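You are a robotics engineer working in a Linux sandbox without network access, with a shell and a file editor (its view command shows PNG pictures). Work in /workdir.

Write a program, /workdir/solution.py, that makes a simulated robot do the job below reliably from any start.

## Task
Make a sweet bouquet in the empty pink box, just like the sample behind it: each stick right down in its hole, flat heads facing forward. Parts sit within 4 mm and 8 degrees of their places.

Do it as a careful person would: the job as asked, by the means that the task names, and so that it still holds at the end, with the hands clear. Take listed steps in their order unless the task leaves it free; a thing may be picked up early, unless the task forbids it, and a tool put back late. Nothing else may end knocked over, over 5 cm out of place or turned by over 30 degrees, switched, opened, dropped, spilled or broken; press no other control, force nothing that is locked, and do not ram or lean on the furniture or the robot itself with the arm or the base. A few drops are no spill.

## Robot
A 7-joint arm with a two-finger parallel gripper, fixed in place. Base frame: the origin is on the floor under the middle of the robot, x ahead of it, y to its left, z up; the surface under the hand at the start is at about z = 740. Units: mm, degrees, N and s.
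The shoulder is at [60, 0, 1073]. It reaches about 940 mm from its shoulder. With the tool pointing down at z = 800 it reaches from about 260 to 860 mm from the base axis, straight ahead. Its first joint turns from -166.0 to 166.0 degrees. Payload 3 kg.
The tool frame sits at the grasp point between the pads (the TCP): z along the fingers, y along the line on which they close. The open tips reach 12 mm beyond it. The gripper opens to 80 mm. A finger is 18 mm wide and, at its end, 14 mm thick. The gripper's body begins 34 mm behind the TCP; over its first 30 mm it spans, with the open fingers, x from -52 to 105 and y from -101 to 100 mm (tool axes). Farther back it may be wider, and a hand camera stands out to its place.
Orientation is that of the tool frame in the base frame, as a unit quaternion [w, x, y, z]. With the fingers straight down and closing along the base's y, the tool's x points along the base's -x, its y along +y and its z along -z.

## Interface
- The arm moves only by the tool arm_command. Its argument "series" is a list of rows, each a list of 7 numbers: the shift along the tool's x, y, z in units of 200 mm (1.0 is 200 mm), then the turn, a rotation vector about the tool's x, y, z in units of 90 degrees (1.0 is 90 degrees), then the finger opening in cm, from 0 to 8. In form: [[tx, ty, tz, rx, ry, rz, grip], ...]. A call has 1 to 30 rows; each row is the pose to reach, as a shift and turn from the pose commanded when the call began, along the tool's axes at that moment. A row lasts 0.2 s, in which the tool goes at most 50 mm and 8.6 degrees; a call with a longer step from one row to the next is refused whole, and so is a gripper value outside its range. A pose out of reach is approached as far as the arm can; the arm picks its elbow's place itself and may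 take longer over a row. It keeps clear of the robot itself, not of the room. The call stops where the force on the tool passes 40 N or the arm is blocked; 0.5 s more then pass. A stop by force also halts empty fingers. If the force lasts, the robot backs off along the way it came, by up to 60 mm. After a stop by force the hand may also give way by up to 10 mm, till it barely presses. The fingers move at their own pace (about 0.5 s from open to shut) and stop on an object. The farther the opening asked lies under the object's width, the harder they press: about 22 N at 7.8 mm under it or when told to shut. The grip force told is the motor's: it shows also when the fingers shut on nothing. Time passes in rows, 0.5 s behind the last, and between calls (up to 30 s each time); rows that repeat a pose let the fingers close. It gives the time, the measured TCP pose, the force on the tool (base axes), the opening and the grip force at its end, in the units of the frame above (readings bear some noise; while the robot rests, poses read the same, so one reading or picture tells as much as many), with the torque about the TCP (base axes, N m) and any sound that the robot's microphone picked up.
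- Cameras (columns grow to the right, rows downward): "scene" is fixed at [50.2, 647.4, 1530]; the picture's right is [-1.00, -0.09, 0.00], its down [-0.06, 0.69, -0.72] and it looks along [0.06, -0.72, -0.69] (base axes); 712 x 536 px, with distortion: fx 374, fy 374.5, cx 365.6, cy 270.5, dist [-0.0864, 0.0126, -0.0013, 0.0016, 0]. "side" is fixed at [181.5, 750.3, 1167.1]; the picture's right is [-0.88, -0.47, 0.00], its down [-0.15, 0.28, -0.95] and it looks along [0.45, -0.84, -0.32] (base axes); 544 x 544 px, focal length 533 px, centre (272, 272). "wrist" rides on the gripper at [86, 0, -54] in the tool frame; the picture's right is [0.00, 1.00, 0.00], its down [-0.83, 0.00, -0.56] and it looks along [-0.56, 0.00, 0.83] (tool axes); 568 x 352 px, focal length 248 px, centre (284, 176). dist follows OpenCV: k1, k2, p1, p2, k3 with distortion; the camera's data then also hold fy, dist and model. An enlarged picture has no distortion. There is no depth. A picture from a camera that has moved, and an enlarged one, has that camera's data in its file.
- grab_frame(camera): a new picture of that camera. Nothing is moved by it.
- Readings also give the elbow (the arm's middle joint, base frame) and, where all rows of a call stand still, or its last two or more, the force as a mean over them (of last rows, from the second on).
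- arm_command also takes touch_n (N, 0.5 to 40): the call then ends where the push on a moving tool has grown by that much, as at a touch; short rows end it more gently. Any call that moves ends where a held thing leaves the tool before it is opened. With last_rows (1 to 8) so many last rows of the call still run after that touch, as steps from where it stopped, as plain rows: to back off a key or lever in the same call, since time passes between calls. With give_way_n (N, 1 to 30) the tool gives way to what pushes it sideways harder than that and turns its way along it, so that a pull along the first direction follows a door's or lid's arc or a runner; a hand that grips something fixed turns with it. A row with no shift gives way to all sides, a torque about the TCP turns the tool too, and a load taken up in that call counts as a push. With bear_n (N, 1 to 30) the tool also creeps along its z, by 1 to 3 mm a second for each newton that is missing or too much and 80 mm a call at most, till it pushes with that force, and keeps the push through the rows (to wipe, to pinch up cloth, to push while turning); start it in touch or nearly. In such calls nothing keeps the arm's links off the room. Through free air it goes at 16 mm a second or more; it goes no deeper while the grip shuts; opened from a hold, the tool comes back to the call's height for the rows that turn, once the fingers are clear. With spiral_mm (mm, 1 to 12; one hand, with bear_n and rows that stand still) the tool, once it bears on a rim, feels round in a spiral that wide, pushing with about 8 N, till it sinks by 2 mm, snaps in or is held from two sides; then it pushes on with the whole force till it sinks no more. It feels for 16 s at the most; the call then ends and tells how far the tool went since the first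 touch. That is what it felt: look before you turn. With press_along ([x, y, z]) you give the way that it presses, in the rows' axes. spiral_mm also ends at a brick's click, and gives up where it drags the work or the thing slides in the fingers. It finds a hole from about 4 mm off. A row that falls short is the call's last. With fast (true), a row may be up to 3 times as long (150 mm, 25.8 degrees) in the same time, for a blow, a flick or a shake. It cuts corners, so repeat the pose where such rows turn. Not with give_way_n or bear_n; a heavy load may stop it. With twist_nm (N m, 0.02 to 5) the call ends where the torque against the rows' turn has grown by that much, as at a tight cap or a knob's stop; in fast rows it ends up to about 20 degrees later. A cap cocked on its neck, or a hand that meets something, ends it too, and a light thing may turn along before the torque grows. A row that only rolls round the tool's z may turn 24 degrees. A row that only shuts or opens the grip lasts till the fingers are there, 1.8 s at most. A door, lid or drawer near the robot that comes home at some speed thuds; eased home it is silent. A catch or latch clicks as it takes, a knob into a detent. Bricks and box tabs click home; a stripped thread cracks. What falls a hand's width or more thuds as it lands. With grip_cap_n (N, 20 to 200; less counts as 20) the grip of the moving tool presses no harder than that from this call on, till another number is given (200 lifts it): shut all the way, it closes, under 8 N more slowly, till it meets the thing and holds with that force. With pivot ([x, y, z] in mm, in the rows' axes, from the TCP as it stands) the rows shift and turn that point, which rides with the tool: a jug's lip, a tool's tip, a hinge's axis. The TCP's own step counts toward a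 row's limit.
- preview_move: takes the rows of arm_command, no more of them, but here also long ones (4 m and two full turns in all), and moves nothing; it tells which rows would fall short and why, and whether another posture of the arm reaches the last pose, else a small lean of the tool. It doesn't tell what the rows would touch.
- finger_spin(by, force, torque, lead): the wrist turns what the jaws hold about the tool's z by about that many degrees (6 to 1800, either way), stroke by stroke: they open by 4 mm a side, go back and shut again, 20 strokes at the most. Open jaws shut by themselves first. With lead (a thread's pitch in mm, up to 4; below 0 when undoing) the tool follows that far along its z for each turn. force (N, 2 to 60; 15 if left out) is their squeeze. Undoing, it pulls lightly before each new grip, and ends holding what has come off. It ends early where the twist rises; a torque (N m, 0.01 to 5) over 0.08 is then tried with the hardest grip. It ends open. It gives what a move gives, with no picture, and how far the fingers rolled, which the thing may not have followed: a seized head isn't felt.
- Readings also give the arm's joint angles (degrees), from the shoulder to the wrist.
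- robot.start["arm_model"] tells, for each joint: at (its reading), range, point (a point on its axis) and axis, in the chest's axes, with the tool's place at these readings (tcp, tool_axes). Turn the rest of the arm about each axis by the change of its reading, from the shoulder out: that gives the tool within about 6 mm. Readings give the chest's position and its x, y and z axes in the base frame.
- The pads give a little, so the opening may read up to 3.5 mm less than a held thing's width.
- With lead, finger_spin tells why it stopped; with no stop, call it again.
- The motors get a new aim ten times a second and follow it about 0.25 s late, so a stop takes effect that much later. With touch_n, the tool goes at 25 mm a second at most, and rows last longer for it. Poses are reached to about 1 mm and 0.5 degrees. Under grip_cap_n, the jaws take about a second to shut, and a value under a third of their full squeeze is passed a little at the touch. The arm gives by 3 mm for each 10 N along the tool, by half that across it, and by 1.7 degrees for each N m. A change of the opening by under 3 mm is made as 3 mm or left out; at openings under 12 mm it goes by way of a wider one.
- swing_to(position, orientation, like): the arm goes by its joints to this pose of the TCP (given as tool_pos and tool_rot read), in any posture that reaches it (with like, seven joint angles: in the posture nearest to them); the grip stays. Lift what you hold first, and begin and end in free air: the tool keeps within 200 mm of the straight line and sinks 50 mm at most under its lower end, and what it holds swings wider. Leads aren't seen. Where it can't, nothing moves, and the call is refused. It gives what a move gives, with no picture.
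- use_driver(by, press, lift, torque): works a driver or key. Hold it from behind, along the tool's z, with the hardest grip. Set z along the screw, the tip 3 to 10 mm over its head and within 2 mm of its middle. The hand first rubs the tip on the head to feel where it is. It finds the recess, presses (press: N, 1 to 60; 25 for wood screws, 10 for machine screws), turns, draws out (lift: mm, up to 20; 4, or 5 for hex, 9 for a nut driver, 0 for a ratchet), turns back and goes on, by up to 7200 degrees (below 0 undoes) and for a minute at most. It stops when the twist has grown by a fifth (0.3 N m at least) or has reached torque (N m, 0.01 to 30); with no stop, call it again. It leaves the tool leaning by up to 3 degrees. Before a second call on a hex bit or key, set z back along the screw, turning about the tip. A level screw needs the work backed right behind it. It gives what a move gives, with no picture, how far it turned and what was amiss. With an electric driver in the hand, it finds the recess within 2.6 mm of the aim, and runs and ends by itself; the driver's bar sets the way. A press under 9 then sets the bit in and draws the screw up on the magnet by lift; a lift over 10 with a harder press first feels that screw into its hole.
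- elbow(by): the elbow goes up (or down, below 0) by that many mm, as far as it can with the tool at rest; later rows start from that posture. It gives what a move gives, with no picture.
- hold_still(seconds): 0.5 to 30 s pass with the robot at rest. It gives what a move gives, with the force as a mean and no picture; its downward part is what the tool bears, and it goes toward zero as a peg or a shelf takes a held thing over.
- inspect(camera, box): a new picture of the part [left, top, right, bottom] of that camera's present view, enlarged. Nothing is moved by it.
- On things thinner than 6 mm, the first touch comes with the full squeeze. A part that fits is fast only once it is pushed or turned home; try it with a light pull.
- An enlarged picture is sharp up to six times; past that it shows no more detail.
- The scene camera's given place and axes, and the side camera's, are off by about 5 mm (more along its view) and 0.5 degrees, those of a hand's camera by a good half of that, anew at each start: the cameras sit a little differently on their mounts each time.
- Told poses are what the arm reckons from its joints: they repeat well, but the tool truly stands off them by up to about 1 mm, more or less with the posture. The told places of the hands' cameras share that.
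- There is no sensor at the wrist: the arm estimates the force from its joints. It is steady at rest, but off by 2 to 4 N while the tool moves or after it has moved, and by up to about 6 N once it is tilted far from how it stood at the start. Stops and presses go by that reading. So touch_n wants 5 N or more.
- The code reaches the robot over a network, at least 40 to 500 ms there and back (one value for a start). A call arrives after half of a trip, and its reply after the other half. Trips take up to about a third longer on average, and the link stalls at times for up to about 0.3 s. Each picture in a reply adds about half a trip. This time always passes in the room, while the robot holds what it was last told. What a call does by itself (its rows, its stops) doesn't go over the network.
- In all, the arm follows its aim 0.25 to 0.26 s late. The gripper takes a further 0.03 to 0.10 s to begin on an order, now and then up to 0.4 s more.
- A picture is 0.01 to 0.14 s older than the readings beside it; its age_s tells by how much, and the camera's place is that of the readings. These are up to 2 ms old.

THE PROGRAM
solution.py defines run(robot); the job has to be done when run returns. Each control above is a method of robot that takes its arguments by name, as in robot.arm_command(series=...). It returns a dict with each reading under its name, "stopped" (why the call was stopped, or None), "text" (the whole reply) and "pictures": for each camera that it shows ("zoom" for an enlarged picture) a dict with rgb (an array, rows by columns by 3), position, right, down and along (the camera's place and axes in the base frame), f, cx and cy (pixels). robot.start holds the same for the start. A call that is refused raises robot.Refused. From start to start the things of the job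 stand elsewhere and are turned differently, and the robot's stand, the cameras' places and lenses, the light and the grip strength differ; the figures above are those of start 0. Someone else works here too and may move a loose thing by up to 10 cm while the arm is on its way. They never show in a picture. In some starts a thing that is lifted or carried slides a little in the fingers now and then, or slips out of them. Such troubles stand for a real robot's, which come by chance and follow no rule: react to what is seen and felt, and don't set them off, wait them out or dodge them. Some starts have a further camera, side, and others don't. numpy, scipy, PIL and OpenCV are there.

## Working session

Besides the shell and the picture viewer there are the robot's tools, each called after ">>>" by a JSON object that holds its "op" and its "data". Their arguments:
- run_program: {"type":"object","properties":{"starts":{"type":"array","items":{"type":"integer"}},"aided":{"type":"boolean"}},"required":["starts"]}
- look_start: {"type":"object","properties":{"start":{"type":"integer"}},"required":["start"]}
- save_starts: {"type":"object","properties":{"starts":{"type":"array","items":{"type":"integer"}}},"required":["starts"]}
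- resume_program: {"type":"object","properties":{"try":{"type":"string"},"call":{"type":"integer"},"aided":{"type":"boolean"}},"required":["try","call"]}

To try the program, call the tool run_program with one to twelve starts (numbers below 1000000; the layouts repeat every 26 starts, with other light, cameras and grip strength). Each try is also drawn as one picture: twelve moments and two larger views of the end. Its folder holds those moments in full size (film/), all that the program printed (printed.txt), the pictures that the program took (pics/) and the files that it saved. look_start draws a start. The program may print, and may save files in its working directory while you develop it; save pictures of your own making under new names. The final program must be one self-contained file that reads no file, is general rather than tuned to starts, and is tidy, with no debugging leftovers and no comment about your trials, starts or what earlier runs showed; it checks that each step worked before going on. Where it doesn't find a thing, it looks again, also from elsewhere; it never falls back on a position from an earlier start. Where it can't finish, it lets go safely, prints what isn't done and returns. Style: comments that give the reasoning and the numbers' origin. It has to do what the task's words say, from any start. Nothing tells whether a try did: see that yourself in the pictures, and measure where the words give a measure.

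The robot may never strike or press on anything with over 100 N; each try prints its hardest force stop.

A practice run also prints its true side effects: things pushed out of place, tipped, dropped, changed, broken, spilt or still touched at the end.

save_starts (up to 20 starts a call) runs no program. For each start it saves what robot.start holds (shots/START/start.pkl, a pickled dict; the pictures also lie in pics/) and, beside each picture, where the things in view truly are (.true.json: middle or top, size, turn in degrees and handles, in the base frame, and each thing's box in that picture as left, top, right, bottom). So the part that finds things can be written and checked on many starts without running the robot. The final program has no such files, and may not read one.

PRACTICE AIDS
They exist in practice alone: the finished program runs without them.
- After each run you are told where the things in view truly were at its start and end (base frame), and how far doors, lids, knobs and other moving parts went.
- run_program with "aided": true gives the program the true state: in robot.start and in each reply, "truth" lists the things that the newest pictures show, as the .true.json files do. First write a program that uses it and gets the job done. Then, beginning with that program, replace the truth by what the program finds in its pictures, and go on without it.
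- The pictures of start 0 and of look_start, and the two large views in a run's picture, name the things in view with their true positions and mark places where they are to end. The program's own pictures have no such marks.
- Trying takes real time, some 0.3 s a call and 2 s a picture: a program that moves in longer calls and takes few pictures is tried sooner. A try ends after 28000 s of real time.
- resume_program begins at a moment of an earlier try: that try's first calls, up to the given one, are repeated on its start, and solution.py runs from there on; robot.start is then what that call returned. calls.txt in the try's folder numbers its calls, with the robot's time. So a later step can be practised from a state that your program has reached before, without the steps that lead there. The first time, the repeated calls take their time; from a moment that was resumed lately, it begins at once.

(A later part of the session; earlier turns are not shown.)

View /workdir/v/a.png

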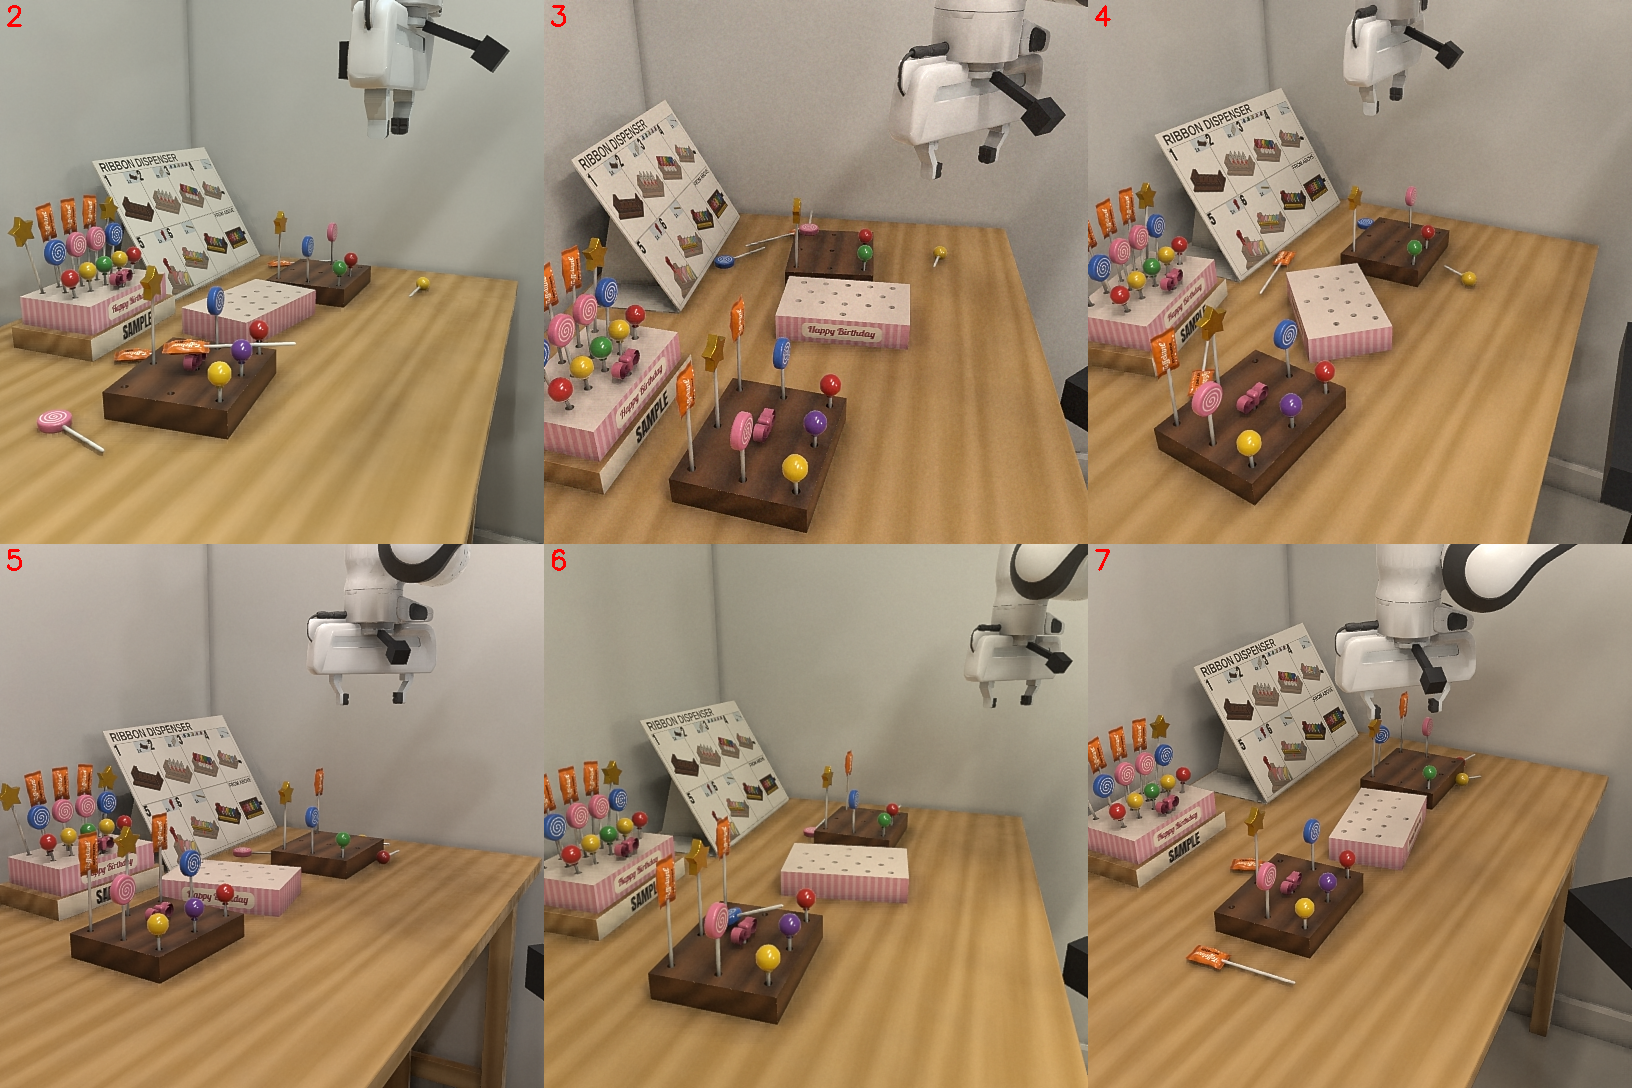

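View /workdir/v/b.png

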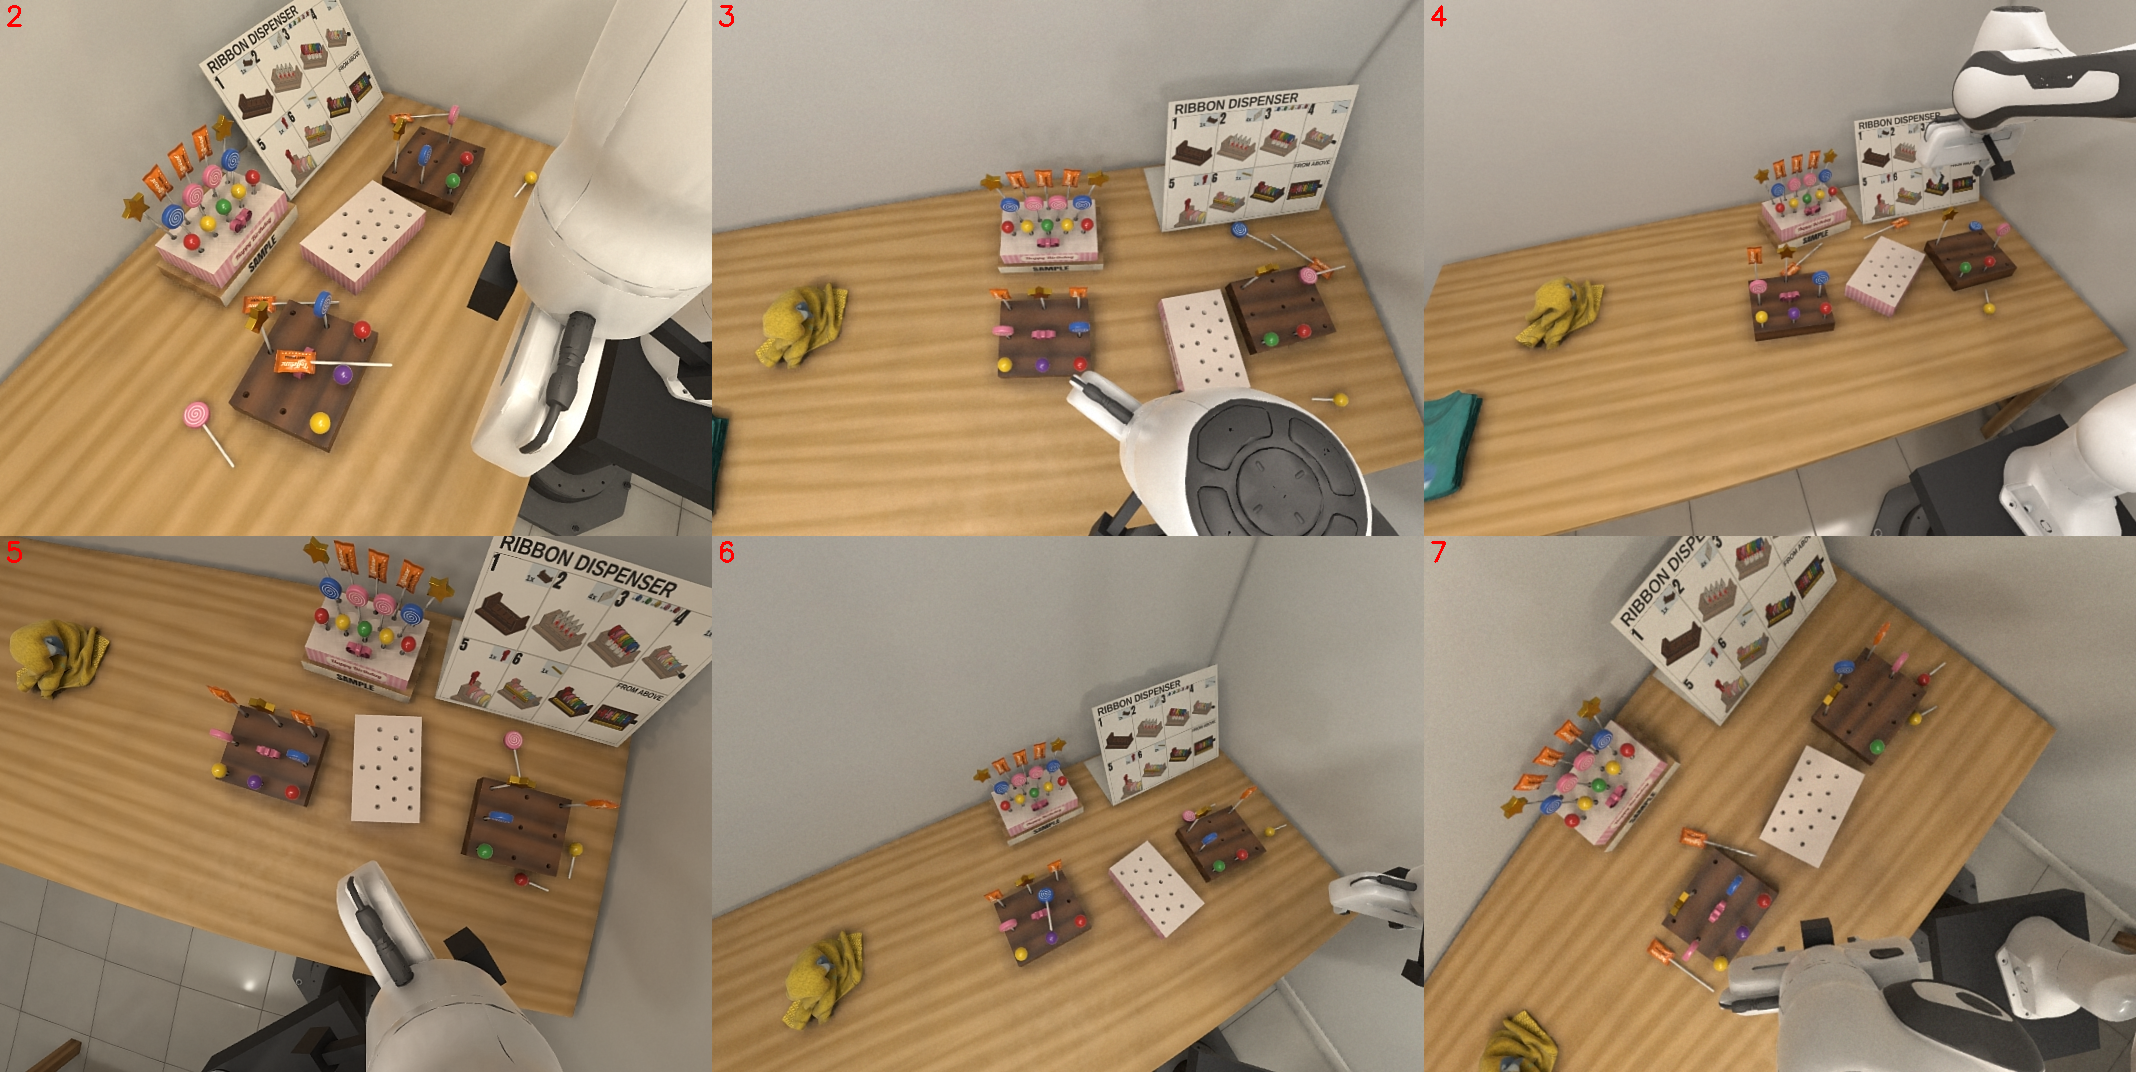

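```bash
cd /workdir; cat > base.py <<'E'
import numpy as np, cv2, time, pickle
from scipy.spatial.transform import Rotation as Rot

def quat2R(q): return Rot.from_quat([q[1],q[2],q[3],q[0]]).as_matrix()
def R2quat(R):
    q=Rot.from_matrix(R).as_quat(); return [float(q[3]),float(q[0]),float(q[1]),float(q[2])]
def Rz(a): return Rot.from_euler('z',a,degrees=True).as_matrix()
def Ry(a): return Rot.from_euler('y',a,degrees=True).as_matrix()
def Rx(a): return Rot.from_euler('x',a,degrees=True).as_matrix()
DOWN=np.diag([-1.,1,-1])
class Arm:
    def __init__(s,robot):
        s.r=robot; s.last=robot.start
        s.p=np.array(robot.start['tool_pos'],float); s.R=quat2R(robot.start['tool_rot']); s.g=8.0
    def rows(s,p,R,step=45,ang=8,g=None):
        d=s.R.T@(np.array(p,float)-s.p); rv=Rot.from_matrix(s.R.T@R).as_rotvec(degrees=True)
        n=max(1,int(np.ceil(max(np.linalg.norm(d)/step,np.linalg.norm(rv)/ang))))
        return [[*(d*k/n/200),*(rv*k/n/90),s.g] for k in range(1,n+1)]
    def go(s,p,R=None,g=None,step=45,ang=8,**kw):
        if R is None: R=s.R
        if g is not None: s.g=g
        while True:
            rows=s.rows(p,R,step,ang)
            part=[[float(v) for v in r] for r in rows[:30]]
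            o=s.r.arm_command(series=part,**kw); s.last=o
            l=np.array(part[-1])
            s.p=s.p+s.R@l[:3]*200; s.R=s.R@Rot.from_rotvec(l[3:6]*90,degrees=True).as_matrix()
            if o['stopped']:
                print('STOP',o['stopped'])
                s.p=np.array(o['tool_pos'],float); s.R=quat2R(o['tool_rot']); return o
            if len(rows)<=30: return o
E
cat base.py > solution.py; cat >> solution.py <<'E'
def run(robot):
    a=Arm(robot)
    print(robot.start.keys())
    print(robot.start.get('truth'))
    o=a.go([600,-21,1050],DOWN)
    print(o['text']); print(o.keys(), o['pictures'].keys())
    o=robot.grab_frame(camera='wrist'); print(o['text'], o.keys())
    o=robot.inspect(camera='wrist',box=[184,0,384,200]); print(o['text']); print({k:(v if k!='rgb' else v.shape) for k,v in o['pictures']['zoom'].items()})
    o=robot.inspect(camera='wrist',box=[0,0,568,352]); print({k:(v if k!='rgb' else v.shape) for k,v in o['pictures']['zoom'].items()})
    o=robot.inspect(camera='scene',box=[0,200,200,400]); print({k:(v if k!='rgb' else v.shape) for k,v in o['pictures']['zoom'].items()})
    o=robot.inspect(camera='side',box=[0,200,170,370]); print({k:(v if k!='rgb' else v.shape) for k,v in o['pictures']['zoom'].items()})
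    o=a.go([606,-21,900],DOWN@Ry(25))
    print(o['text'])
    o=robot.grab_frame(camera='wrist')
    o=robot.inspect(camera='wrist',box=[134,50,434,250]); print({k:(v if k!='rgb' else v.shape) for k,v in o['pictures']['zoom'].items()})
    o=a.go([606,-21,1000],DOWN@Ry(-20))
    print(o['text'])
    o=robot.grab_frame(camera='wrist')
E
```

```text
(no output)
```

>>> {"op": "run_program", "data": {"starts": [14], "aided": true}}

```text
start 14: the program ran to its end; ended at 6 s after 11 calls; force stops 0; side effects: none; picture: runs/004_start14/film.png
truly, at the start (base frame, mm): bouquet box middle [606.0, -21.0, 762.0], turned -86.0 degrees; ball lollipop middle [563.0, 340.0, 785.0], turned -95.0 degrees; ball lollipop middle [551.0, 192.0, 785.0], turned -95.0 degrees; swirl lollipop middle [624.0, 333.0, 806.0], turned -95.0 degrees; bow pick middle [619.0, 260.0, 774.0], turned -95.0 degrees; swirl lollipop middle [613.0, 187.0, 806.0], turned -95.0 degrees; toffee pick middle [685.0, 327.0, 831.0], turned -95.0 degrees; star pick middle [679.0, 253.0, 828.0], turned -95.0 degrees; toffee pick middle [707.0, 95.0, 747.0], turned -85.0 degrees; ball lollipop middle [519.0, -207.0, 785.0], turned -85.0 degrees; ball lollipop middle [525.0, -281.0, 785.0], turned -85.0 degrees; ball lollipop middle [531.0, -354.0, 785.0], turned -85.0 degrees; swirl lollipop middle [582.0, -202.0, 806.0], turned -85.0 degrees; swirl lollipop middle [594.0, -349.0, 806.0], turned -85.0 degrees; star pick middle [642.0, -198.0, 828.0], turned -85.0 degrees; toffee pick middle [817.0, -276.0, 747.0], turned 2.0 degrees
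truly, at the end (base frame, mm): bouquet box middle [606.0, -21.0, 762.0], turned -86.0 degrees; ball lollipop middle [563.0, 340.0, 785.0], turned -95.0 degrees; ball lollipop middle [551.0, 192.0, 785.0], turned -95.0 degrees; swirl lollipop middle [624.0, 333.0, 806.0], turned -95.0 degrees; bow pick middle [619.0, 260.0, 774.0], turned -95.0 degrees; swirl lollipop middle [613.0, 187.0, 806.0], turned -95.0 degrees; toffee pick middle [685.0, 327.0, 831.0], turned -95.0 degrees; star pick middle [679.0, 253.0, 828.0], turned -95.0 degrees; toffee pick middle [707.0, 95.0, 747.0], turned -85.0 degrees; ball lollipop middle [519.0, -207.0, 785.0], turned -85.0 degrees; ball lollipop middle [525.0, -281.0, 785.0], turned -85.0 degrees; ball lollipop middle [531.0, -354.0, 785.0], turned -85.0 degrees; swirl lollipop middle [582.0, -202.0, 806.0], turned -85.0 degrees; swirl lollipop middle [594.0, -349.0, 806.0], turned -85.0 degrees; star pick middle [642.0, -198.0, 828.0], turned -85.0 degrees; toffee pick middle [817.0, -276.0, 747.0], turned 2.0 degrees
os', 'tool_rot', 'contact_force', 'ft_torque', 'gripper_width', 'grasp_force', 'joint angles', 'elbow', "joints allow a turn about the tool's z of", 'chest position', 'chest axes', 'truth', 'pictures']) dict_keys([])
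taken dict_keys(['stopped', 'text', 'taken', 'truth', 'pictures'])
1.76 times; it has an f, cx and cy of its own
{'position': array([ 513.8,  -21.5, 1103.5]), 'right': array([-1.2e-03,  1.0e+00, -7.0e-04]), 'down': array([0.8291, 0.0013, 0.5592]), 'along': array([ 5.592e-01,  1.000e-04, -8.291e-01]), 'f': 436.6, 'cx': 284.0, 'cy': 309.8, 'age_s': 0.101, 'rgb': (352, 568, 3)}
{'position': array([ 513.7,  -21.4, 1103.8]), 'right': array([-1.6e-03,  1.0e+00, -7.0e-04]), 'down': array([0.8291, 0.0018, 0.5591]), 'along': array([ 5.591e-01,  3.000e-04, -8.291e-01]), 'f': 248.0, 'cx': 284.0, 'cy': 176.0, 'age_s': 0.085, 'rgb': (352, 568, 3)}
{'position': array([  51.3,  648. , 1529.8]), 'right': array([-0.8392, -0.5438,  0.    ]), 'down': array([-0.4032,  0.6224, -0.6709]), 'along': array([ 0.3648, -0.563 , -0.7416]), 'f': 1000.2, 'cx': 1025.3, 'cy': 187.4, 'age_s': 0.09, 'rgb': (539, 712, 3)}
{'position': array([-478.3,  632.1, 1248.7]), 'right': array([-0.4931, -0.87  ,  0.    ]), 'down': array([-0.2217,  0.1257, -0.967 ]), 'along': array([ 0.8412, -0.4768, -0.2549]), 'f': 2391.4, 'cx': 870.4, 'cy': 230.4, 'age_s': 0.093, 'rgb': (544, 544, 3)}
time: 3.5
tool_pos: [605.3, -20.8, 900.0]
tool_rot: [-0.215, 0.0, 0.977, -0.001]
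contact_force: [-0.5, -0.8, -0.7]
ft_torque: [0.05, -0.07, -0.28]
gripper_width: 79.9
grasp_force: 0.1
joint angles: [-1.0, 26.0, -0.9, 106.1, -0.5, 72.7, -1.7]
elbow: [273.0, -5.0, 1321.1]
joints allow a turn about the tool's z of: [130.0, -240.0]
chest position: [-0.0, -0.1, 1073.0]
chest axes: [[1.0, 0.0, 0.0], [0.0, 1.0, 0.0], [0.0, 0.0, 1.0]]
{'position': array([550.2, -21.2, 985. ]), 'right': array([-2.0e-04,  1.0e+00, -1.7e-03]), 'down': array([9.869e-01, 6.000e-04, 1.616e-01]), 'along': array([ 0.1616, -0.0015, -0.9869]), 'f': 436.6, 'cx': 284.0, 'cy': 221.8, 'age_s': 0.097, 'rgb': (352, 568, 3)}
time: 5.6
tool_pos: [605.1, -20.7, 999.7]
tool_rot: [0.173, 0.0, 0.985, 0.0]
contact_force: [-1.3, -1.8, -0.3]
ft_torque: [0.24, -0.39, -0.23]
gripper_width: 79.9
grasp_force: 0.0
joint angles: [-1.4, -1.9, -0.8, 139.4, 1.7, 22.6, -3.6]
elbow: [132.1, -2.9, 1392.1]
joints allow a turn about the tool's z of: [120.0, -200.0]
chest position: [-0.1, -0.1, 1073.0]
chest axes: [[1.0, 0.0, 0.0001], [0.0, 1.0, 0.0], [-0.0001, 0.0, 1.0]]
```

```bash
cd /workdir; ls -R runs/004_start14; head -c 5000 runs/004_start14/printed.txt | tail -c 2000; cat runs/004_start14/calls.txt | cut -c1-200
```

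```text
runs/004_start14:
calls.txt
film
film.png
pics
printed.txt
solution.py

runs/004_start14/film:
00_0s.png
01_0s.png
02_0s.png
03_6s.png
04_6s.png
05_6s.png
06_6s.png
07_6s.png
08_6s.png
09_6s.png
10_6s.png
11_6s.png

runs/004_start14/pics:
000_scene.json
000_scene.png
000_side.json
000_side.png
000_wrist.json
000_wrist.png
002_wrist.json
002_wrist.png
003_zoom.json
003_zoom.png
004_zoom.json
004_zoom.png
005_zoom.json
005_zoom.png
006_zoom.json
006_zoom.png
008_wrist.json
008_wrist.png
009_zoom.json
009_zoom.png
012_wrist.json
012_wrist.png
 'contact_force', 'ft_torque', 'gripper_width', 'grasp_force', 'joint angles', 'elbow', "joints allow a turn about the tool's z of", 'chest position', 'chest axes', 'truth', 'pictures']) dict_keys([])
taken dict_keys(['stopped', 'text', 'taken', 'truth', 'pictures'])
1.76 times; it has an f, cx and cy of its own
{'position': array([ 513.8,  -21.5, 1103.5]), 'right': array([-1.2e-03,  1.0e+00, -7.0e-04]), 'down': array([0.8291, 0.0013, 0.5592]), 'along': array([ 5.592e-01,  1.000e-04, -8.291e-01]), 'f': 436.6, 'cx': 284.0, 'cy': 309.8, 'age_s': 0.101, 'rgb': (352, 568, 3)}
{'position': array([ 513.7,  -21.4, 1103.8]), 'right': array([-1.6e-03,  1.0e+00, -7.0e-04]), 'down': array([0.8291, 0.0018, 0.5591]), 'along': array([ 5.591e-01,  3.000e-04, -8.291e-01]), 'f': 248.0, 'cx': 284.0, 'cy': 176.0, 'age_s': 0.085, 'rgb': (352, 568, 3)}
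{'position': array([  51.3,  648. , 1529.8]), 'right': array([-0.8392, -0.5438,  0.    ]), 'down': array([-0.4032,  0.6224, -0.6709]), 'along': array([ 0.3648, -0.563 , -0.7416]), 'f': 1000.2, 'cx': 1025.3, 'cy': 187.4, 'age_s': 0.09, 'rgb': (539, 712, 3)}
{'position': array([-478.3,  632.1, 1248.7]), 'right': array([-0.4931, -0.87  ,  0.    ]), 'down': array([-0.2217,  0.1257, -0.967 ]), 'along': array([ 0.8412, -0.4768, -0.2549]), 'f': 2391.4, 'cx': 870.4, 'cy': 230.4, 'age_s': 0.093, 'rgb': (544, 544, 3)}
time: 3.5
tool_pos: [605.3, -20.8, 900.0]
tool_rot: [-0.215, 0.0, 0.977, -0.001]
contact_force: [-0.5, -0.8, -0.7]
ft_torque: [0.05, -0.07, -0.28]
gripper_width: 79.9
grasp_force: 0.1
joint angles: [-1.0, 26.0, -0.9, 106.1, -0.5, 72.7, -1.7]
elbow: [273.0, -5.0, 1321.1]
joints allow a turn about the tool's z of: [130.0, -240.0]
chest position: [-0.0, -0.1, 1073.0]
chest axes: [[1.0, 0.0, 0.0], [0.0, 1.0, 0.0], [0.0, 0.0, 1.0]]
{'position': array([550.2, -21.2, 985. ]), 'right': array([-2.0e-04,  1.0e+00, -1.7e-03]), 'down': array([9.869e-01, 6.000e-04, 1.616e-01]), 'along': array([ 0.1616, -0.0015, -0.9869]), 'f': 436.6, 'cx': 284.0, 1 1.2 s arm_command
2 1.3 s grab_frame
3 1.4 s inspect
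4 1.6 s inspect
5 1.7 s inspect
6 1.9 s inspect
7 3.5 s arm_command
8 3.6 s grab_frame
9 3.7 s inspect
10 5.6 s arm_command
11 5.7 s grab_frame
```

View /workdir/runs/004_start14/film.png

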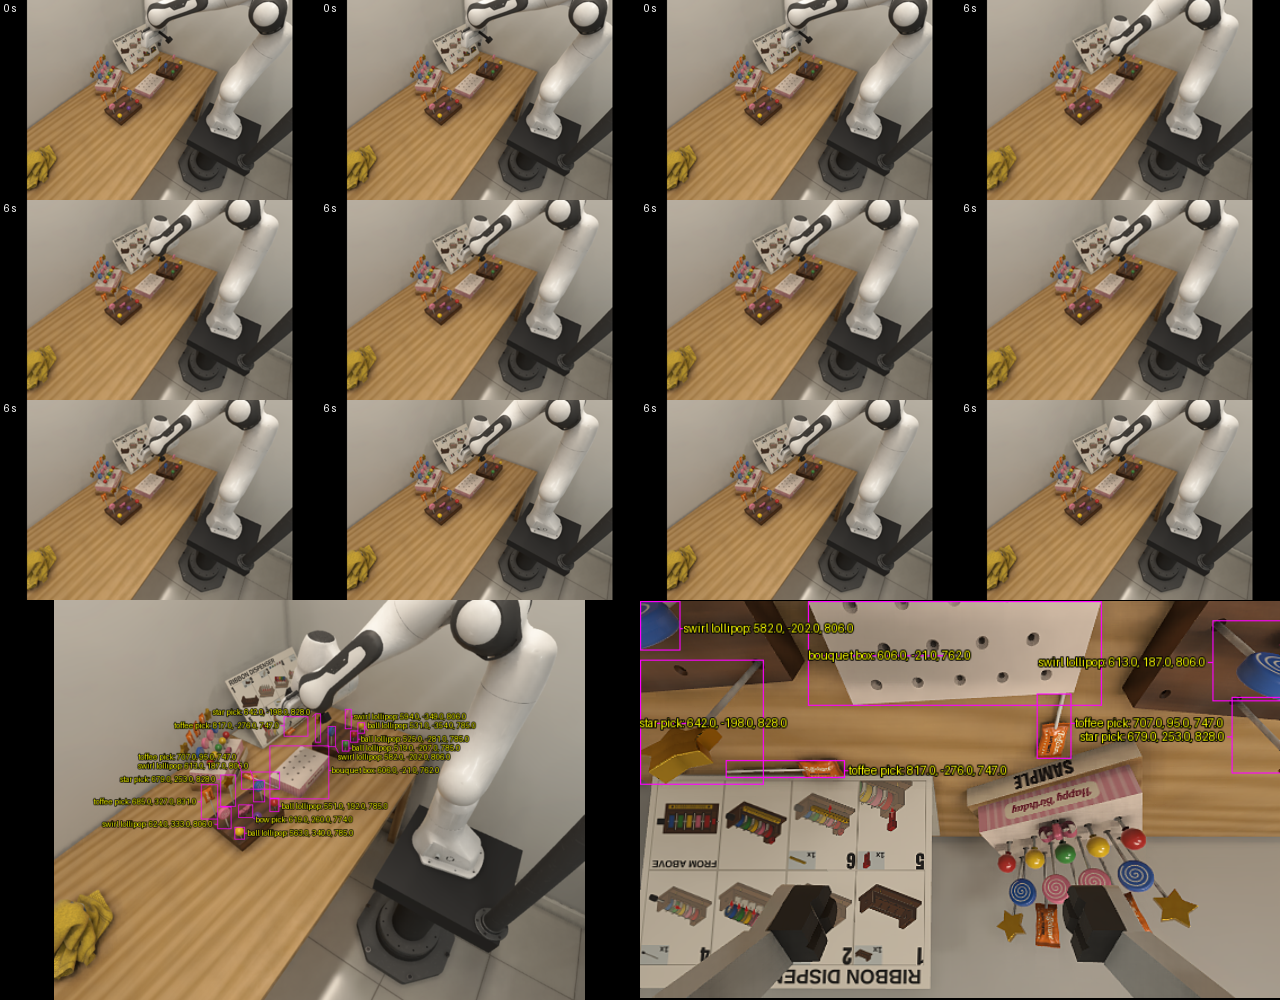

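View /workdir/runs/004_start14/pics/009_zoom.png

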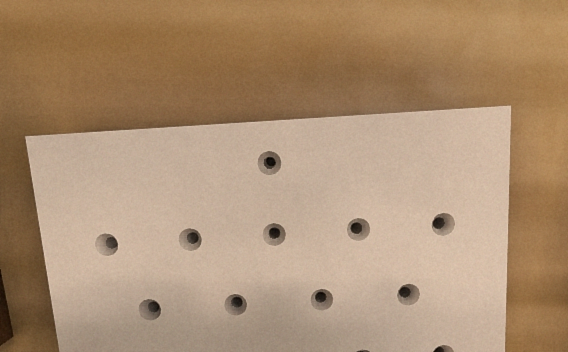

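View /workdir/runs/004_start14/pics/006_zoom.png

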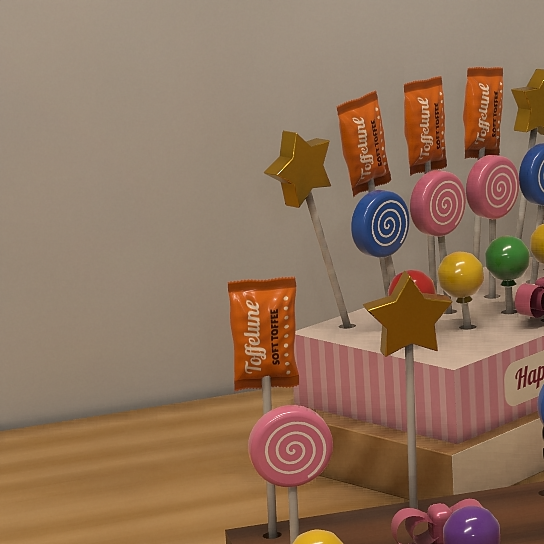

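```bash
cd /workdir; head -c 1200 runs/004_start14/printed.txt; echo; grep -n "^time: 1.2" -A14 runs/004_start14/printed.txt | cut -c1-300
```

```text
dict_keys(['stopped', 'text', 'time', 'tool_pos', 'tool_rot', 'contact_force', 'ft_torque', 'gripper_width', 'grasp_force', 'joint angles', 'elbow', 'chest position', 'chest axes', 'truth', 'pictures', 'arm_model'])
[{'name': 'bouquet box', 'centre': [606.0, -21.0, 762.0], 'size': [210.0, 132.0, 45.0], 'yaw': -86.0, 'tilt': 0, 'foot_top_z': [740.0, 785.0]}, {'name': 'ball lollipop', 'centre': [563.0, 340.0, 785.0], 'size': [27.0, 27.0, 78.0], 'yaw': -95.0, 'tilt': 1, 'foot_top_z': [746.0, 824.0]}, {'name': 'ball lollipop', 'centre': [551.0, 192.0, 785.0], 'size': [27.0, 27.0, 78.0], 'yaw': -95.0, 'tilt': 1, 'foot_top_z': [746.0, 824.0]}, {'name': 'swirl lollipop', 'centre': [624.0, 333.0, 806.0], 'size': [40.0, 12.0, 120.0], 'yaw': -95.0, 'tilt': 1, 'foot_top_z': [746.0, 866.0]}, {'name': 'bow pick', 'centre': [619.0, 260.0, 774.0], 'size': [45.0, 16.0, 56.0], 'yaw': -95.0, 'tilt': 0, 'foot_top_z': [746.0, 802.0]}, {'name': 'swirl lollipop', 'centre': [613.0, 187.0, 806.0], 'size': [40.0, 12.0, 120.0], 'yaw': -95.0, 'tilt': 1, 'foot_top_z': [746.0, 866.0]}, {'name': 'toffee pick', 'centre': [685.0, 327.0, 831.0], 'size': [33.0, 14.0, 170.0], 'yaw': -95.0, 'tilt': 2, 'foot_top_z': [
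3:time: 1.2
4-tool_pos: [599.8, -20.8, 1049.4]
5-tool_rot: [-0.002, -0.001, 1.0, 0.0]
6-contact_force: [-1.1, -1.2, 0.1]
7-ft_torque: [0.21, -0.24, -0.17]
8-gripper_width: 79.9
9-grasp_force: 0.0
10-joint angles: [-1.2, 0.1, -1.0, 121.7, 0.0, 58.4, -2.3]
11-elbow: [143.0, -2.8, 1388.8]
12-joints allow a turn about the tool's z of: [120.0, -200.0]
13-chest position: [-0.1, -0.1, 1073.0]
14-chest axes: [[1.0, 0.0, 0.0001], [0.0, 1.0, 0.0], [-0.0001, 0.0, 1.0]]
15-dict_keys(['stopped', 'text', 'time', 'tool_pos', 'tool_rot', 'contact_force', 'ft_torque', 'gripper_width', 'grasp_force', 'joint angles', 'elbow', "joints allow a turn about the tool's z of", 'chest position', 'chest axes', 'truth', 'pictures']) dict_keys([])
16-taken dict_keys(['stopped', 'text', 'taken', 'truth', 'pictures'])
17-1.76 times; it has an f, cx and cy of its own
```

```bash
cd /workdir; cat >> base.py <<'E'
def proj(pic,P):
    d=np.atleast_2d(P)-pic['position']; z=d@pic['along']
    return np.stack([pic['cx']+pic['f']*(d@pic['right'])/z, pic['cy']+pic['f']*(d@pic['down'])/z],-1)
CAMP=np.array([86,0,-54.]); 
def look_pose(target,dist,yaw,pitch):
    """camera looks at target from dist; pitch = angle of the view from straight down, toward heading yaw"""
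    R=Rz(yaw)@DOWN@Ry(34-pitch)
    al=R@np.array([-0.559,0,0.829])
    c=np.array(target)-al*dist
    return c-R@CAMP,R
def zoom_at(robot,cam,pic,P,zoom):
    u=proj(pic,P)[0]; h,w=pic['rgb'].shape[:2]
    bw,bh=w/zoom,h/zoom
    l=min(max(u[0]-bw/2,0),w-bw); t=min(max(u[1]-bh/2,0),h-bh)
    return robot.inspect(camera=cam,box=[float(l),float(t),float(l+bw),float(t+bh)])['pictures']['zoom']
E
cat base.py > solution.py; cat >> solution.py <<'E'
def run(robot):
    a=Arm(robot)
    side=robot.start['pictures']['side']
    P=np.array([330,450,1020.])
    d=P-side['position']; print(d)
    h=np.degrees(np.arctan2(d[1],d[0])); el=np.degrees(np.arctan2(-d[2],np.hypot(d[0],d[1])))
    print(h,el)
    out=[]
    for k,(yaw,g) in enumerate([(h+180 if h<0 else h-180,8),(h+90,8),(h,8),(h+90,2),(h,2)]):
        o=a.go(P,Rz(yaw)@DOWN,g=g); o=robot.hold_still(seconds=0.5)
        print(yaw,o['text'])
        for Q,z in ((P+[0,0,80],1.6),(P+[0,0,20],4)):
            pic=zoom_at(robot,'side',side,Q,z)
            out.append((o['tool_pos'],o['tool_rot'],o['gripper_width'],pic))
    pickle.dump(out,open('hand.pkl','wb'))
E
```

```text
(no output)
```

>>> {"op": "run_program", "data": {"starts": [3]}}

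```text
start 3: the program ran to its end; ended at 26 s after 20 calls; force stops 0; side effects: none; picture: runs/005_start3/film.png
truly, at the start (base frame, mm): bouquet box middle [478.0, 373.0, 762.0], turned -135.0 degrees; ball lollipop middle [202.0, 672.0, 785.0], turned -52.0 degrees; ball lollipop middle [291.0, 554.0, 785.0], turned -52.0 degrees; swirl lollipop middle [250.0, 708.0, 806.0], turned -52.0 degrees; bow pick middle [296.0, 650.0, 774.0], turned -52.0 degrees; swirl lollipop middle [342.0, 592.0, 806.0], turned -52.0 degrees; toffee pick middle [299.0, 745.0, 831.0], turned -52.0 degrees; star pick middle [345.0, 686.0, 828.0], turned -52.0 degrees; toffee pick middle [388.0, 628.0, 831.0], turned -52.0 degrees; ball lollipop middle [552.0, 268.0, 785.0], turned -42.0 degrees; ball lollipop middle [608.0, 219.0, 785.0], turned -42.0 degrees; ball lollipop middle [535.0, 90.0, 753.0], turned 32.0 degrees; swirl lollipop middle [786.0, 389.0, 746.0], turned -176.0 degrees; swirl lollipop middle [776.0, 224.0, 782.0], turned -130.0 degrees; star pick middle [635.0, 359.0, 828.0], turned -42.0 degrees; toffee pick middle [813.0, 274.0, 747.0], turned -4.0 degrees
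truly, at the end (base frame, mm): bouquet box middle [478.0, 373.0, 762.0], turned -135.0 degrees; ball lollipop middle [202.0, 672.0, 785.0], turned -52.0 degrees; ball lollipop middle [291.0, 554.0, 785.0], turned -52.0 degrees; swirl lollipop middle [250.0, 708.0, 806.0], turned -52.0 degrees; bow pick middle [296.0, 650.0, 774.0], turned -52.0 degrees; swirl lollipop middle [342.0, 592.0, 806.0], turned -52.0 degrees; toffee pick middle [299.0, 745.0, 831.0], turned -52.0 degrees; star pick middle [345.0, 686.0, 828.0], turned -52.0 degrees; toffee pick middle [388.0, 628.0, 831.0], turned -52.0 degrees; ball lollipop middle [552.0, 268.0, 785.0], turned -42.0 degrees; ball lollipop middle [608.0, 219.0, 785.0], turned -42.0 degrees; ball lollipop middle [535.0, 90.0, 753.0], turned 32.0 degrees; swirl lollipop middle [786.0, 389.0, 746.0], turned -176.0 degrees; swirl lollipop middle [776.0, 224.0, 782.0], turned -130.0 degrees; star pick middle [635.0, 359.0, 828.0], turned -42.0 degrees; toffee pick middle [813.0, 274.0, 747.0], turned -4.0 degrees
[ 532.1 -506.3 -284.1]
-43.57672665281511 21.1465182114832
136.42327334718487 time: 5.5
tool_pos: [330.1, 450.1, 1020.1]
tool_rot: [0.002, 0.928, -0.372, 0.0]
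contact_force: [-0.4, 0.1, 0.6]
mean force: [-0.42, 0.14, 0.64]
ft_torque: [-0.02, -0.23, -0.04]
gripper_width: 80.0
grasp_force: 0.1
joint angles: [68.9, -0.5, -9.8, 127.0, -0.1, 53.7, -77.2]
elbow: [102.1, 68.1, 1389.9]
chest position: [-0.0, 0.1, 1073.2]
chest axes: [[1.0, 0.0, 0.0], [0.0, 1.0, 0.0], [0.0, 0.0, 1.0]]
46.42327334718489 time: 10.4
tool_pos: [330.3, 450.1, 1019.9]
tool_rot: [-0.001, -0.394, 0.919, 0.0]
contact_force: [-0.9, 0.1, -0.1]
mean force: [-0.81, 0.16, -0.08]
ft_torque: [-0.07, -0.09, 0.02]
gripper_width: 80.0
grasp_force: 0.0
joint angles: [65.8, -0.5, -6.8, 127.1, 0.1, 53.4, 12.5]
elbow: [100.9, 68.0, 1389.9]
chest position: [-0.0, 0.1, 1073.2]
chest axes: [[1.0, 0.0, 0.0], [0.0, 1.0, 0.0], [0.0, 0.0, 1.0]]
-43.57672665281511 time: 15.3
tool_pos: [329.6, 450.6, 1019.8]
tool_rot: [0.001, 0.369, 0.929, 0.0]
contact_force: [-2.1, -0.2, -0.1]
mean force: [-2.05, -0.3, -0.05]
ft_torque: [0.0, -0.41, -0.02]
gripper_width: 80.0
grasp_force: 0.2
joint angles: [63.1, -0.5, -3.9, 127.1, -0.2, 53.4, 102.6]
elbow: [100.9, 68.0, 1389.9]
chest position: [-0.0, 0.1, 1073.2]
chest axes: [[1.0, 0.0, 0.0], [0.0, 1.0, 0.0], [0.0, 0.0, 1.0]]
46.42327334718489 time: 20.2
tool_pos: [329.6, 450.4, 1019.7]
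tool_rot: [0.0, -0.392, 0.92, 0.001]
contact_force: [-1.1, 0.7, 0.9]
mean force: [-1.1, 0.6, 0.9]
ft_torque: [0.11, -0.19, -0.15]
gripper_width: 20.2
grasp_force: 0.1
joint angles: [61.1, -0.5, -2.0, 127.2, 0.1, 53.4, 12.8]
elbow: [100.9, 68.0, 1389.9]
chest position: [-0.0, 0.1, 1073.2]
chest axes: [[1.0, 0.0, 0.0], [0.0, 1.0, 0.0], [0.0, 0.0, 1.0]]
-43.57672665281511 time: 25.1
tool_pos: [329.9, 450.2, 1019.7]
tool_rot: [0.002, 0.371, 0.929, -0.001]
contact_force: [-1.4, -0.3, 0.1]
mean force: [-1.4, -0.2, 0.03]
ft_torque: [0.18, -0.21, 0.04]
gripper_width: 20.2
grasp_force: 0.0
joint angles: [58.6, -0.5, 0.5, 127.2, -0.2, 53.4, 102.8]
elbow: [100.9, 68.0, 1389.9]
chest position: [-0.0, 0.1, 1073.2]
chest axes: [[1.0, 0.0, 0.0], [0.0, 1.0, 0.0], [0.0, 0.0, 1.0]]
```

```bash
cd /workdir; cat > handview.py <<'E'
from base import *
out=pickle.load(open('runs/005_start3/hand.pkl','rb'))
ims=[]
for i in (2,4,7,9):
    p,q,w,pic=out[i]; R=quat2R(q); im=pic['rgb'][:,:,::-1].copy()
    im=cv2.resize(im,None,fx=1.4,fy=1.4,interpolation=cv2.INTER_CUBIC)
    ax=0 if i in (2,3,6,7) else 1
    st=50 if i%2==0 else 10
    for u in range(-150,151,st):
        for z in range(-300,51,st):
            v=np.zeros(3); v[ax]=u; v[2]=z
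            x=proj(pic,np.array(p)+R@v)[0]*1.4
            cv2.circle(im,(int(x[0]),int(x[1])),3 if (u==0 and z==0) else 1,(0,0,255),-1)
            if (u==0 or z==0) and u%20==0 and z%20==0 or (st==50 and (u==0 or z==0)): cv2.putText(im,str(u+z),(int(x[0])+2,int(x[1])-2),0,0.35,(255,0,0),1)
    ims.append(im)
cv2.imwrite('v/a.png',np.vstack([np.hstack(ims[:2]),np.hstack(ims[2:])]))
E
python3 handview.py
```

```text
(no output)
```

View /workdir/v/a.png

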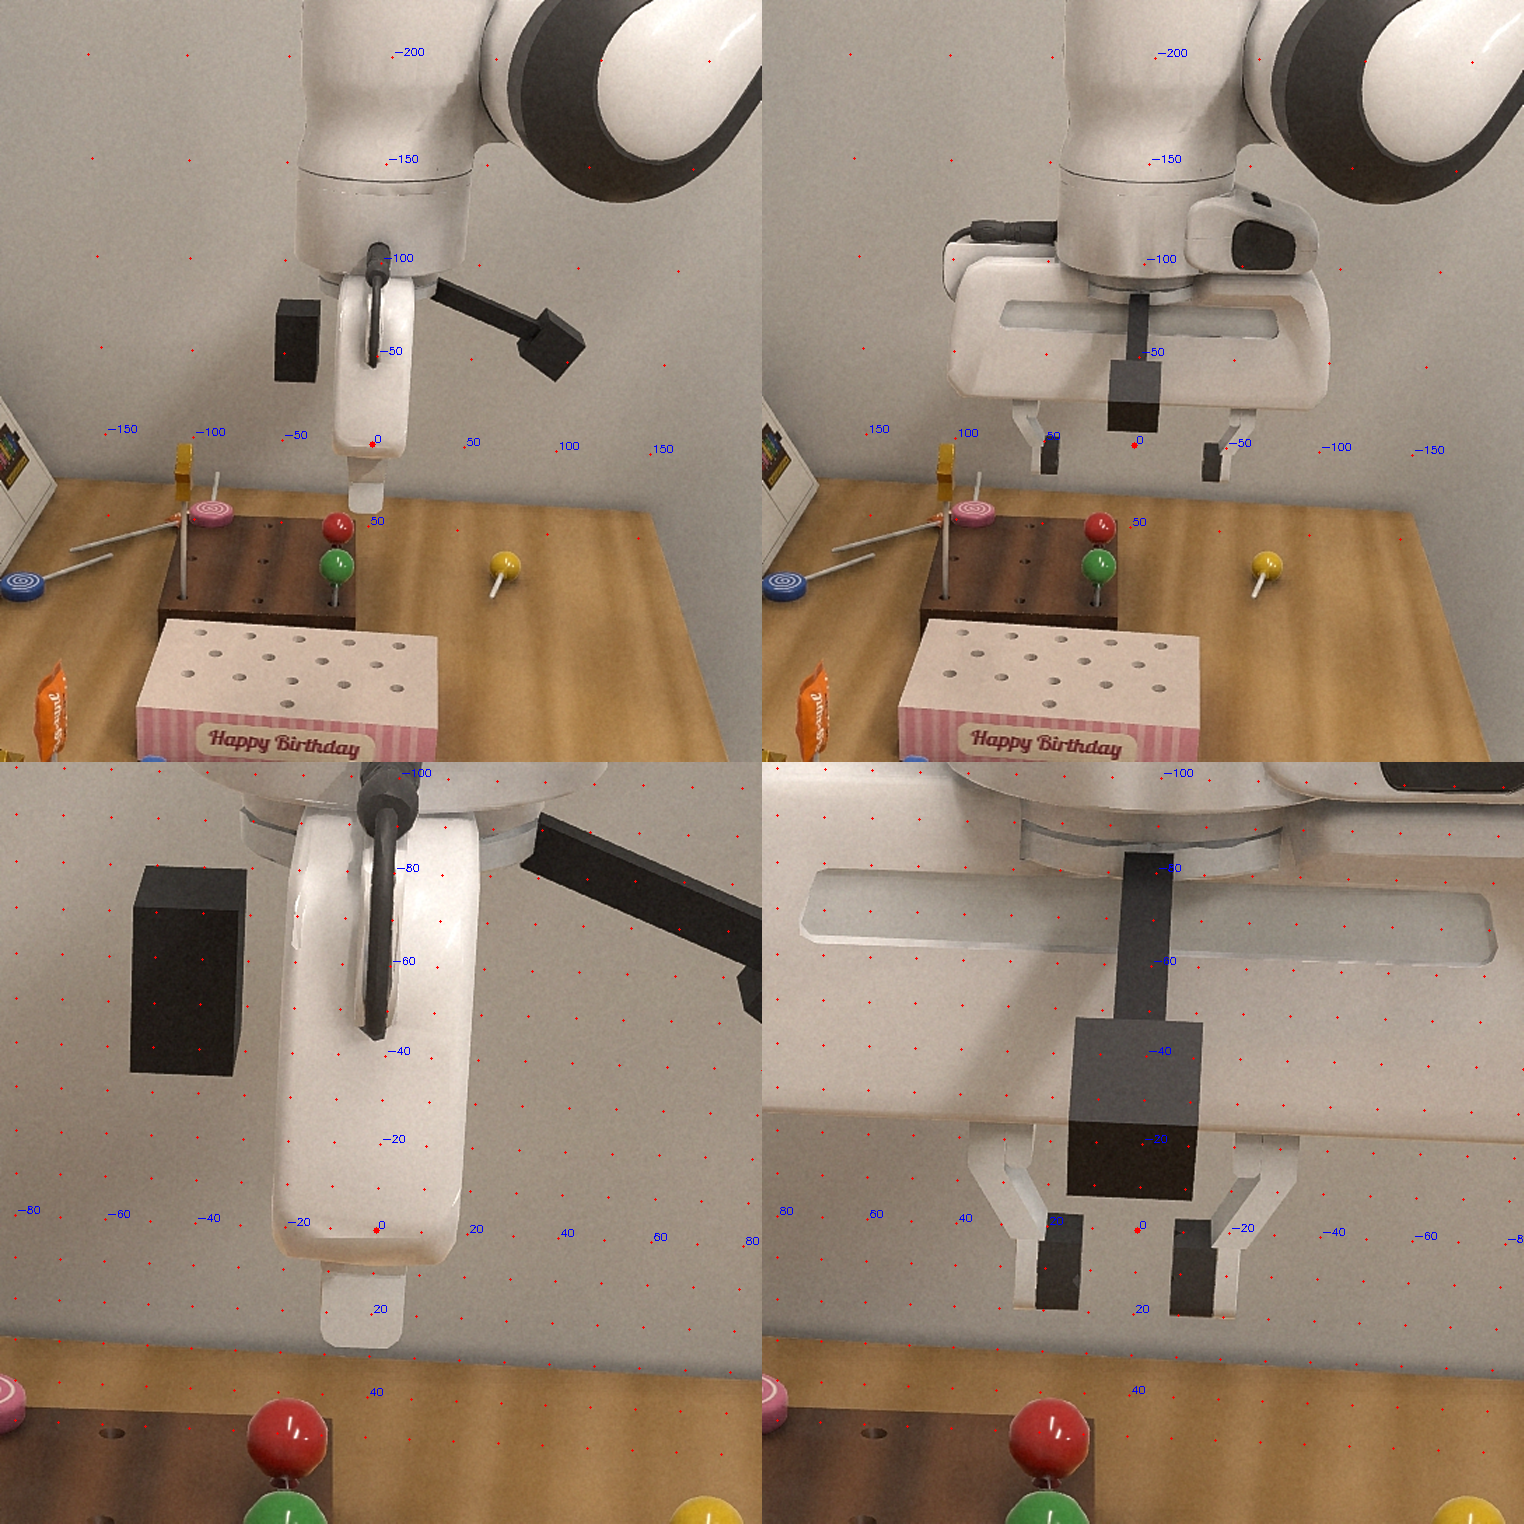

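```bash
cd /workdir; cat base.py > solution.py; cat >> solution.py <<'E'
def run(robot):
    a=Arm(robot)
    out=[]
    def shot(tag,T,dist,yaw,pitch,z):
        p,R=look_pose(T,dist,yaw,pitch)
        if p[2]<940: print('low',tag,p); return
        o=a.go(p,R); o=robot.hold_still(seconds=0.5)
        w,h=568/z,352/z
        pic=robot.inspect(camera='wrist',box=[284-w/2,176-h/2,284+w/2,176+h/2])['pictures']['zoom']
        out.append((tag,o['tool_pos'],o['tool_rot'],pic))
    B=[606,-21,785]
    for yaw,pitch in ((0,0),(0,30),(60,10),(100,25),(-60,10),(-100,25),(-150,15),(0,-15)):
        shot('box',B,290,yaw,pitch,2.0)
    for T in ([619,260,776],[588,-276,776]):
        for yaw,pitch in ((0,0),(60,20),(-60,20)):
            shot('stand',T,330,yaw,pitch,2.0)
    S=[900,110,880]
    for yaw,pitch,d in ((0,55,330),(-30,55,330),(35,55,330),(60,50,300),(0,30,280),(15,65,420)):
        shot('sample',S,d,yaw,pitch,1.8)
    pickle.dump(out,open('geo.pkl','wb'))
E
```

```text
(no output)
```

>>> {"op": "run_program", "data": {"starts": [14]}}

```text
start 14: the program ran to its end; ended at 78 s after 60 calls; force stops 0; side effects: none; picture: runs/006_start14/film.png
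truly, at the start (base frame, mm): bouquet box middle [606.0, -21.0, 762.0], turned -86.0 degrees; ball lollipop middle [563.0, 340.0, 785.0], turned -95.0 degrees; ball lollipop middle [551.0, 192.0, 785.0], turned -95.0 degrees; swirl lollipop middle [624.0, 333.0, 806.0], turned -95.0 degrees; bow pick middle [619.0, 260.0, 774.0], turned -95.0 degrees; swirl lollipop middle [613.0, 187.0, 806.0], turned -95.0 degrees; toffee pick middle [685.0, 327.0, 831.0], turned -95.0 degrees; star pick middle [679.0, 253.0, 828.0], turned -95.0 degrees; toffee pick middle [707.0, 95.0, 747.0], turned -85.0 degrees; ball lollipop middle [519.0, -207.0, 785.0], turned -85.0 degrees; ball lollipop middle [525.0, -281.0, 785.0], turned -85.0 degrees; ball lollipop middle [531.0, -354.0, 785.0], turned -85.0 degrees; swirl lollipop middle [582.0, -202.0, 806.0], turned -85.0 degrees; swirl lollipop middle [594.0, -349.0, 806.0], turned -85.0 degrees; star pick middle [642.0, -198.0, 828.0], turned -85.0 degrees; toffee pick middle [817.0, -276.0, 747.0], turned 2.0 degrees
truly, at the end (base frame, mm): bouquet box middle [606.0, -21.0, 762.0], turned -86.0 degrees; ball lollipop middle [563.0, 340.0, 785.0], turned -95.0 degrees; ball lollipop middle [551.0, 192.0, 785.0], turned -95.0 degrees; swirl lollipop middle [624.0, 333.0, 806.0], turned -95.0 degrees; bow pick middle [619.0, 260.0, 774.0], turned -95.0 degrees; swirl lollipop middle [613.0, 187.0, 806.0], turned -95.0 degrees; toffee pick middle [685.0, 327.0, 831.0], turned -95.0 degrees; star pick middle [679.0, 253.0, 828.0], turned -95.0 degrees; toffee pick middle [707.0, 95.0, 747.0], turned -85.0 degrees; ball lollipop middle [519.0, -207.0, 785.0], turned -85.0 degrees; ball lollipop middle [525.0, -281.0, 785.0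], turned -85.0 degrees; ball lollipop middle [531.0, -354.0, 785.0], turned -85.0 degrees; swirl lollipop middle [582.0, -202.0, 806.0], turned -85.0 degrees; swirl lollipop middle [594.0, -349.0, 806.0], turned -85.0 degrees; star pick middle [642.0, -198.0, 828.0], turned -85.0 degrees; toffee pick middle [817.0, -276.0, 747.0], turned 2.0 degrees
```

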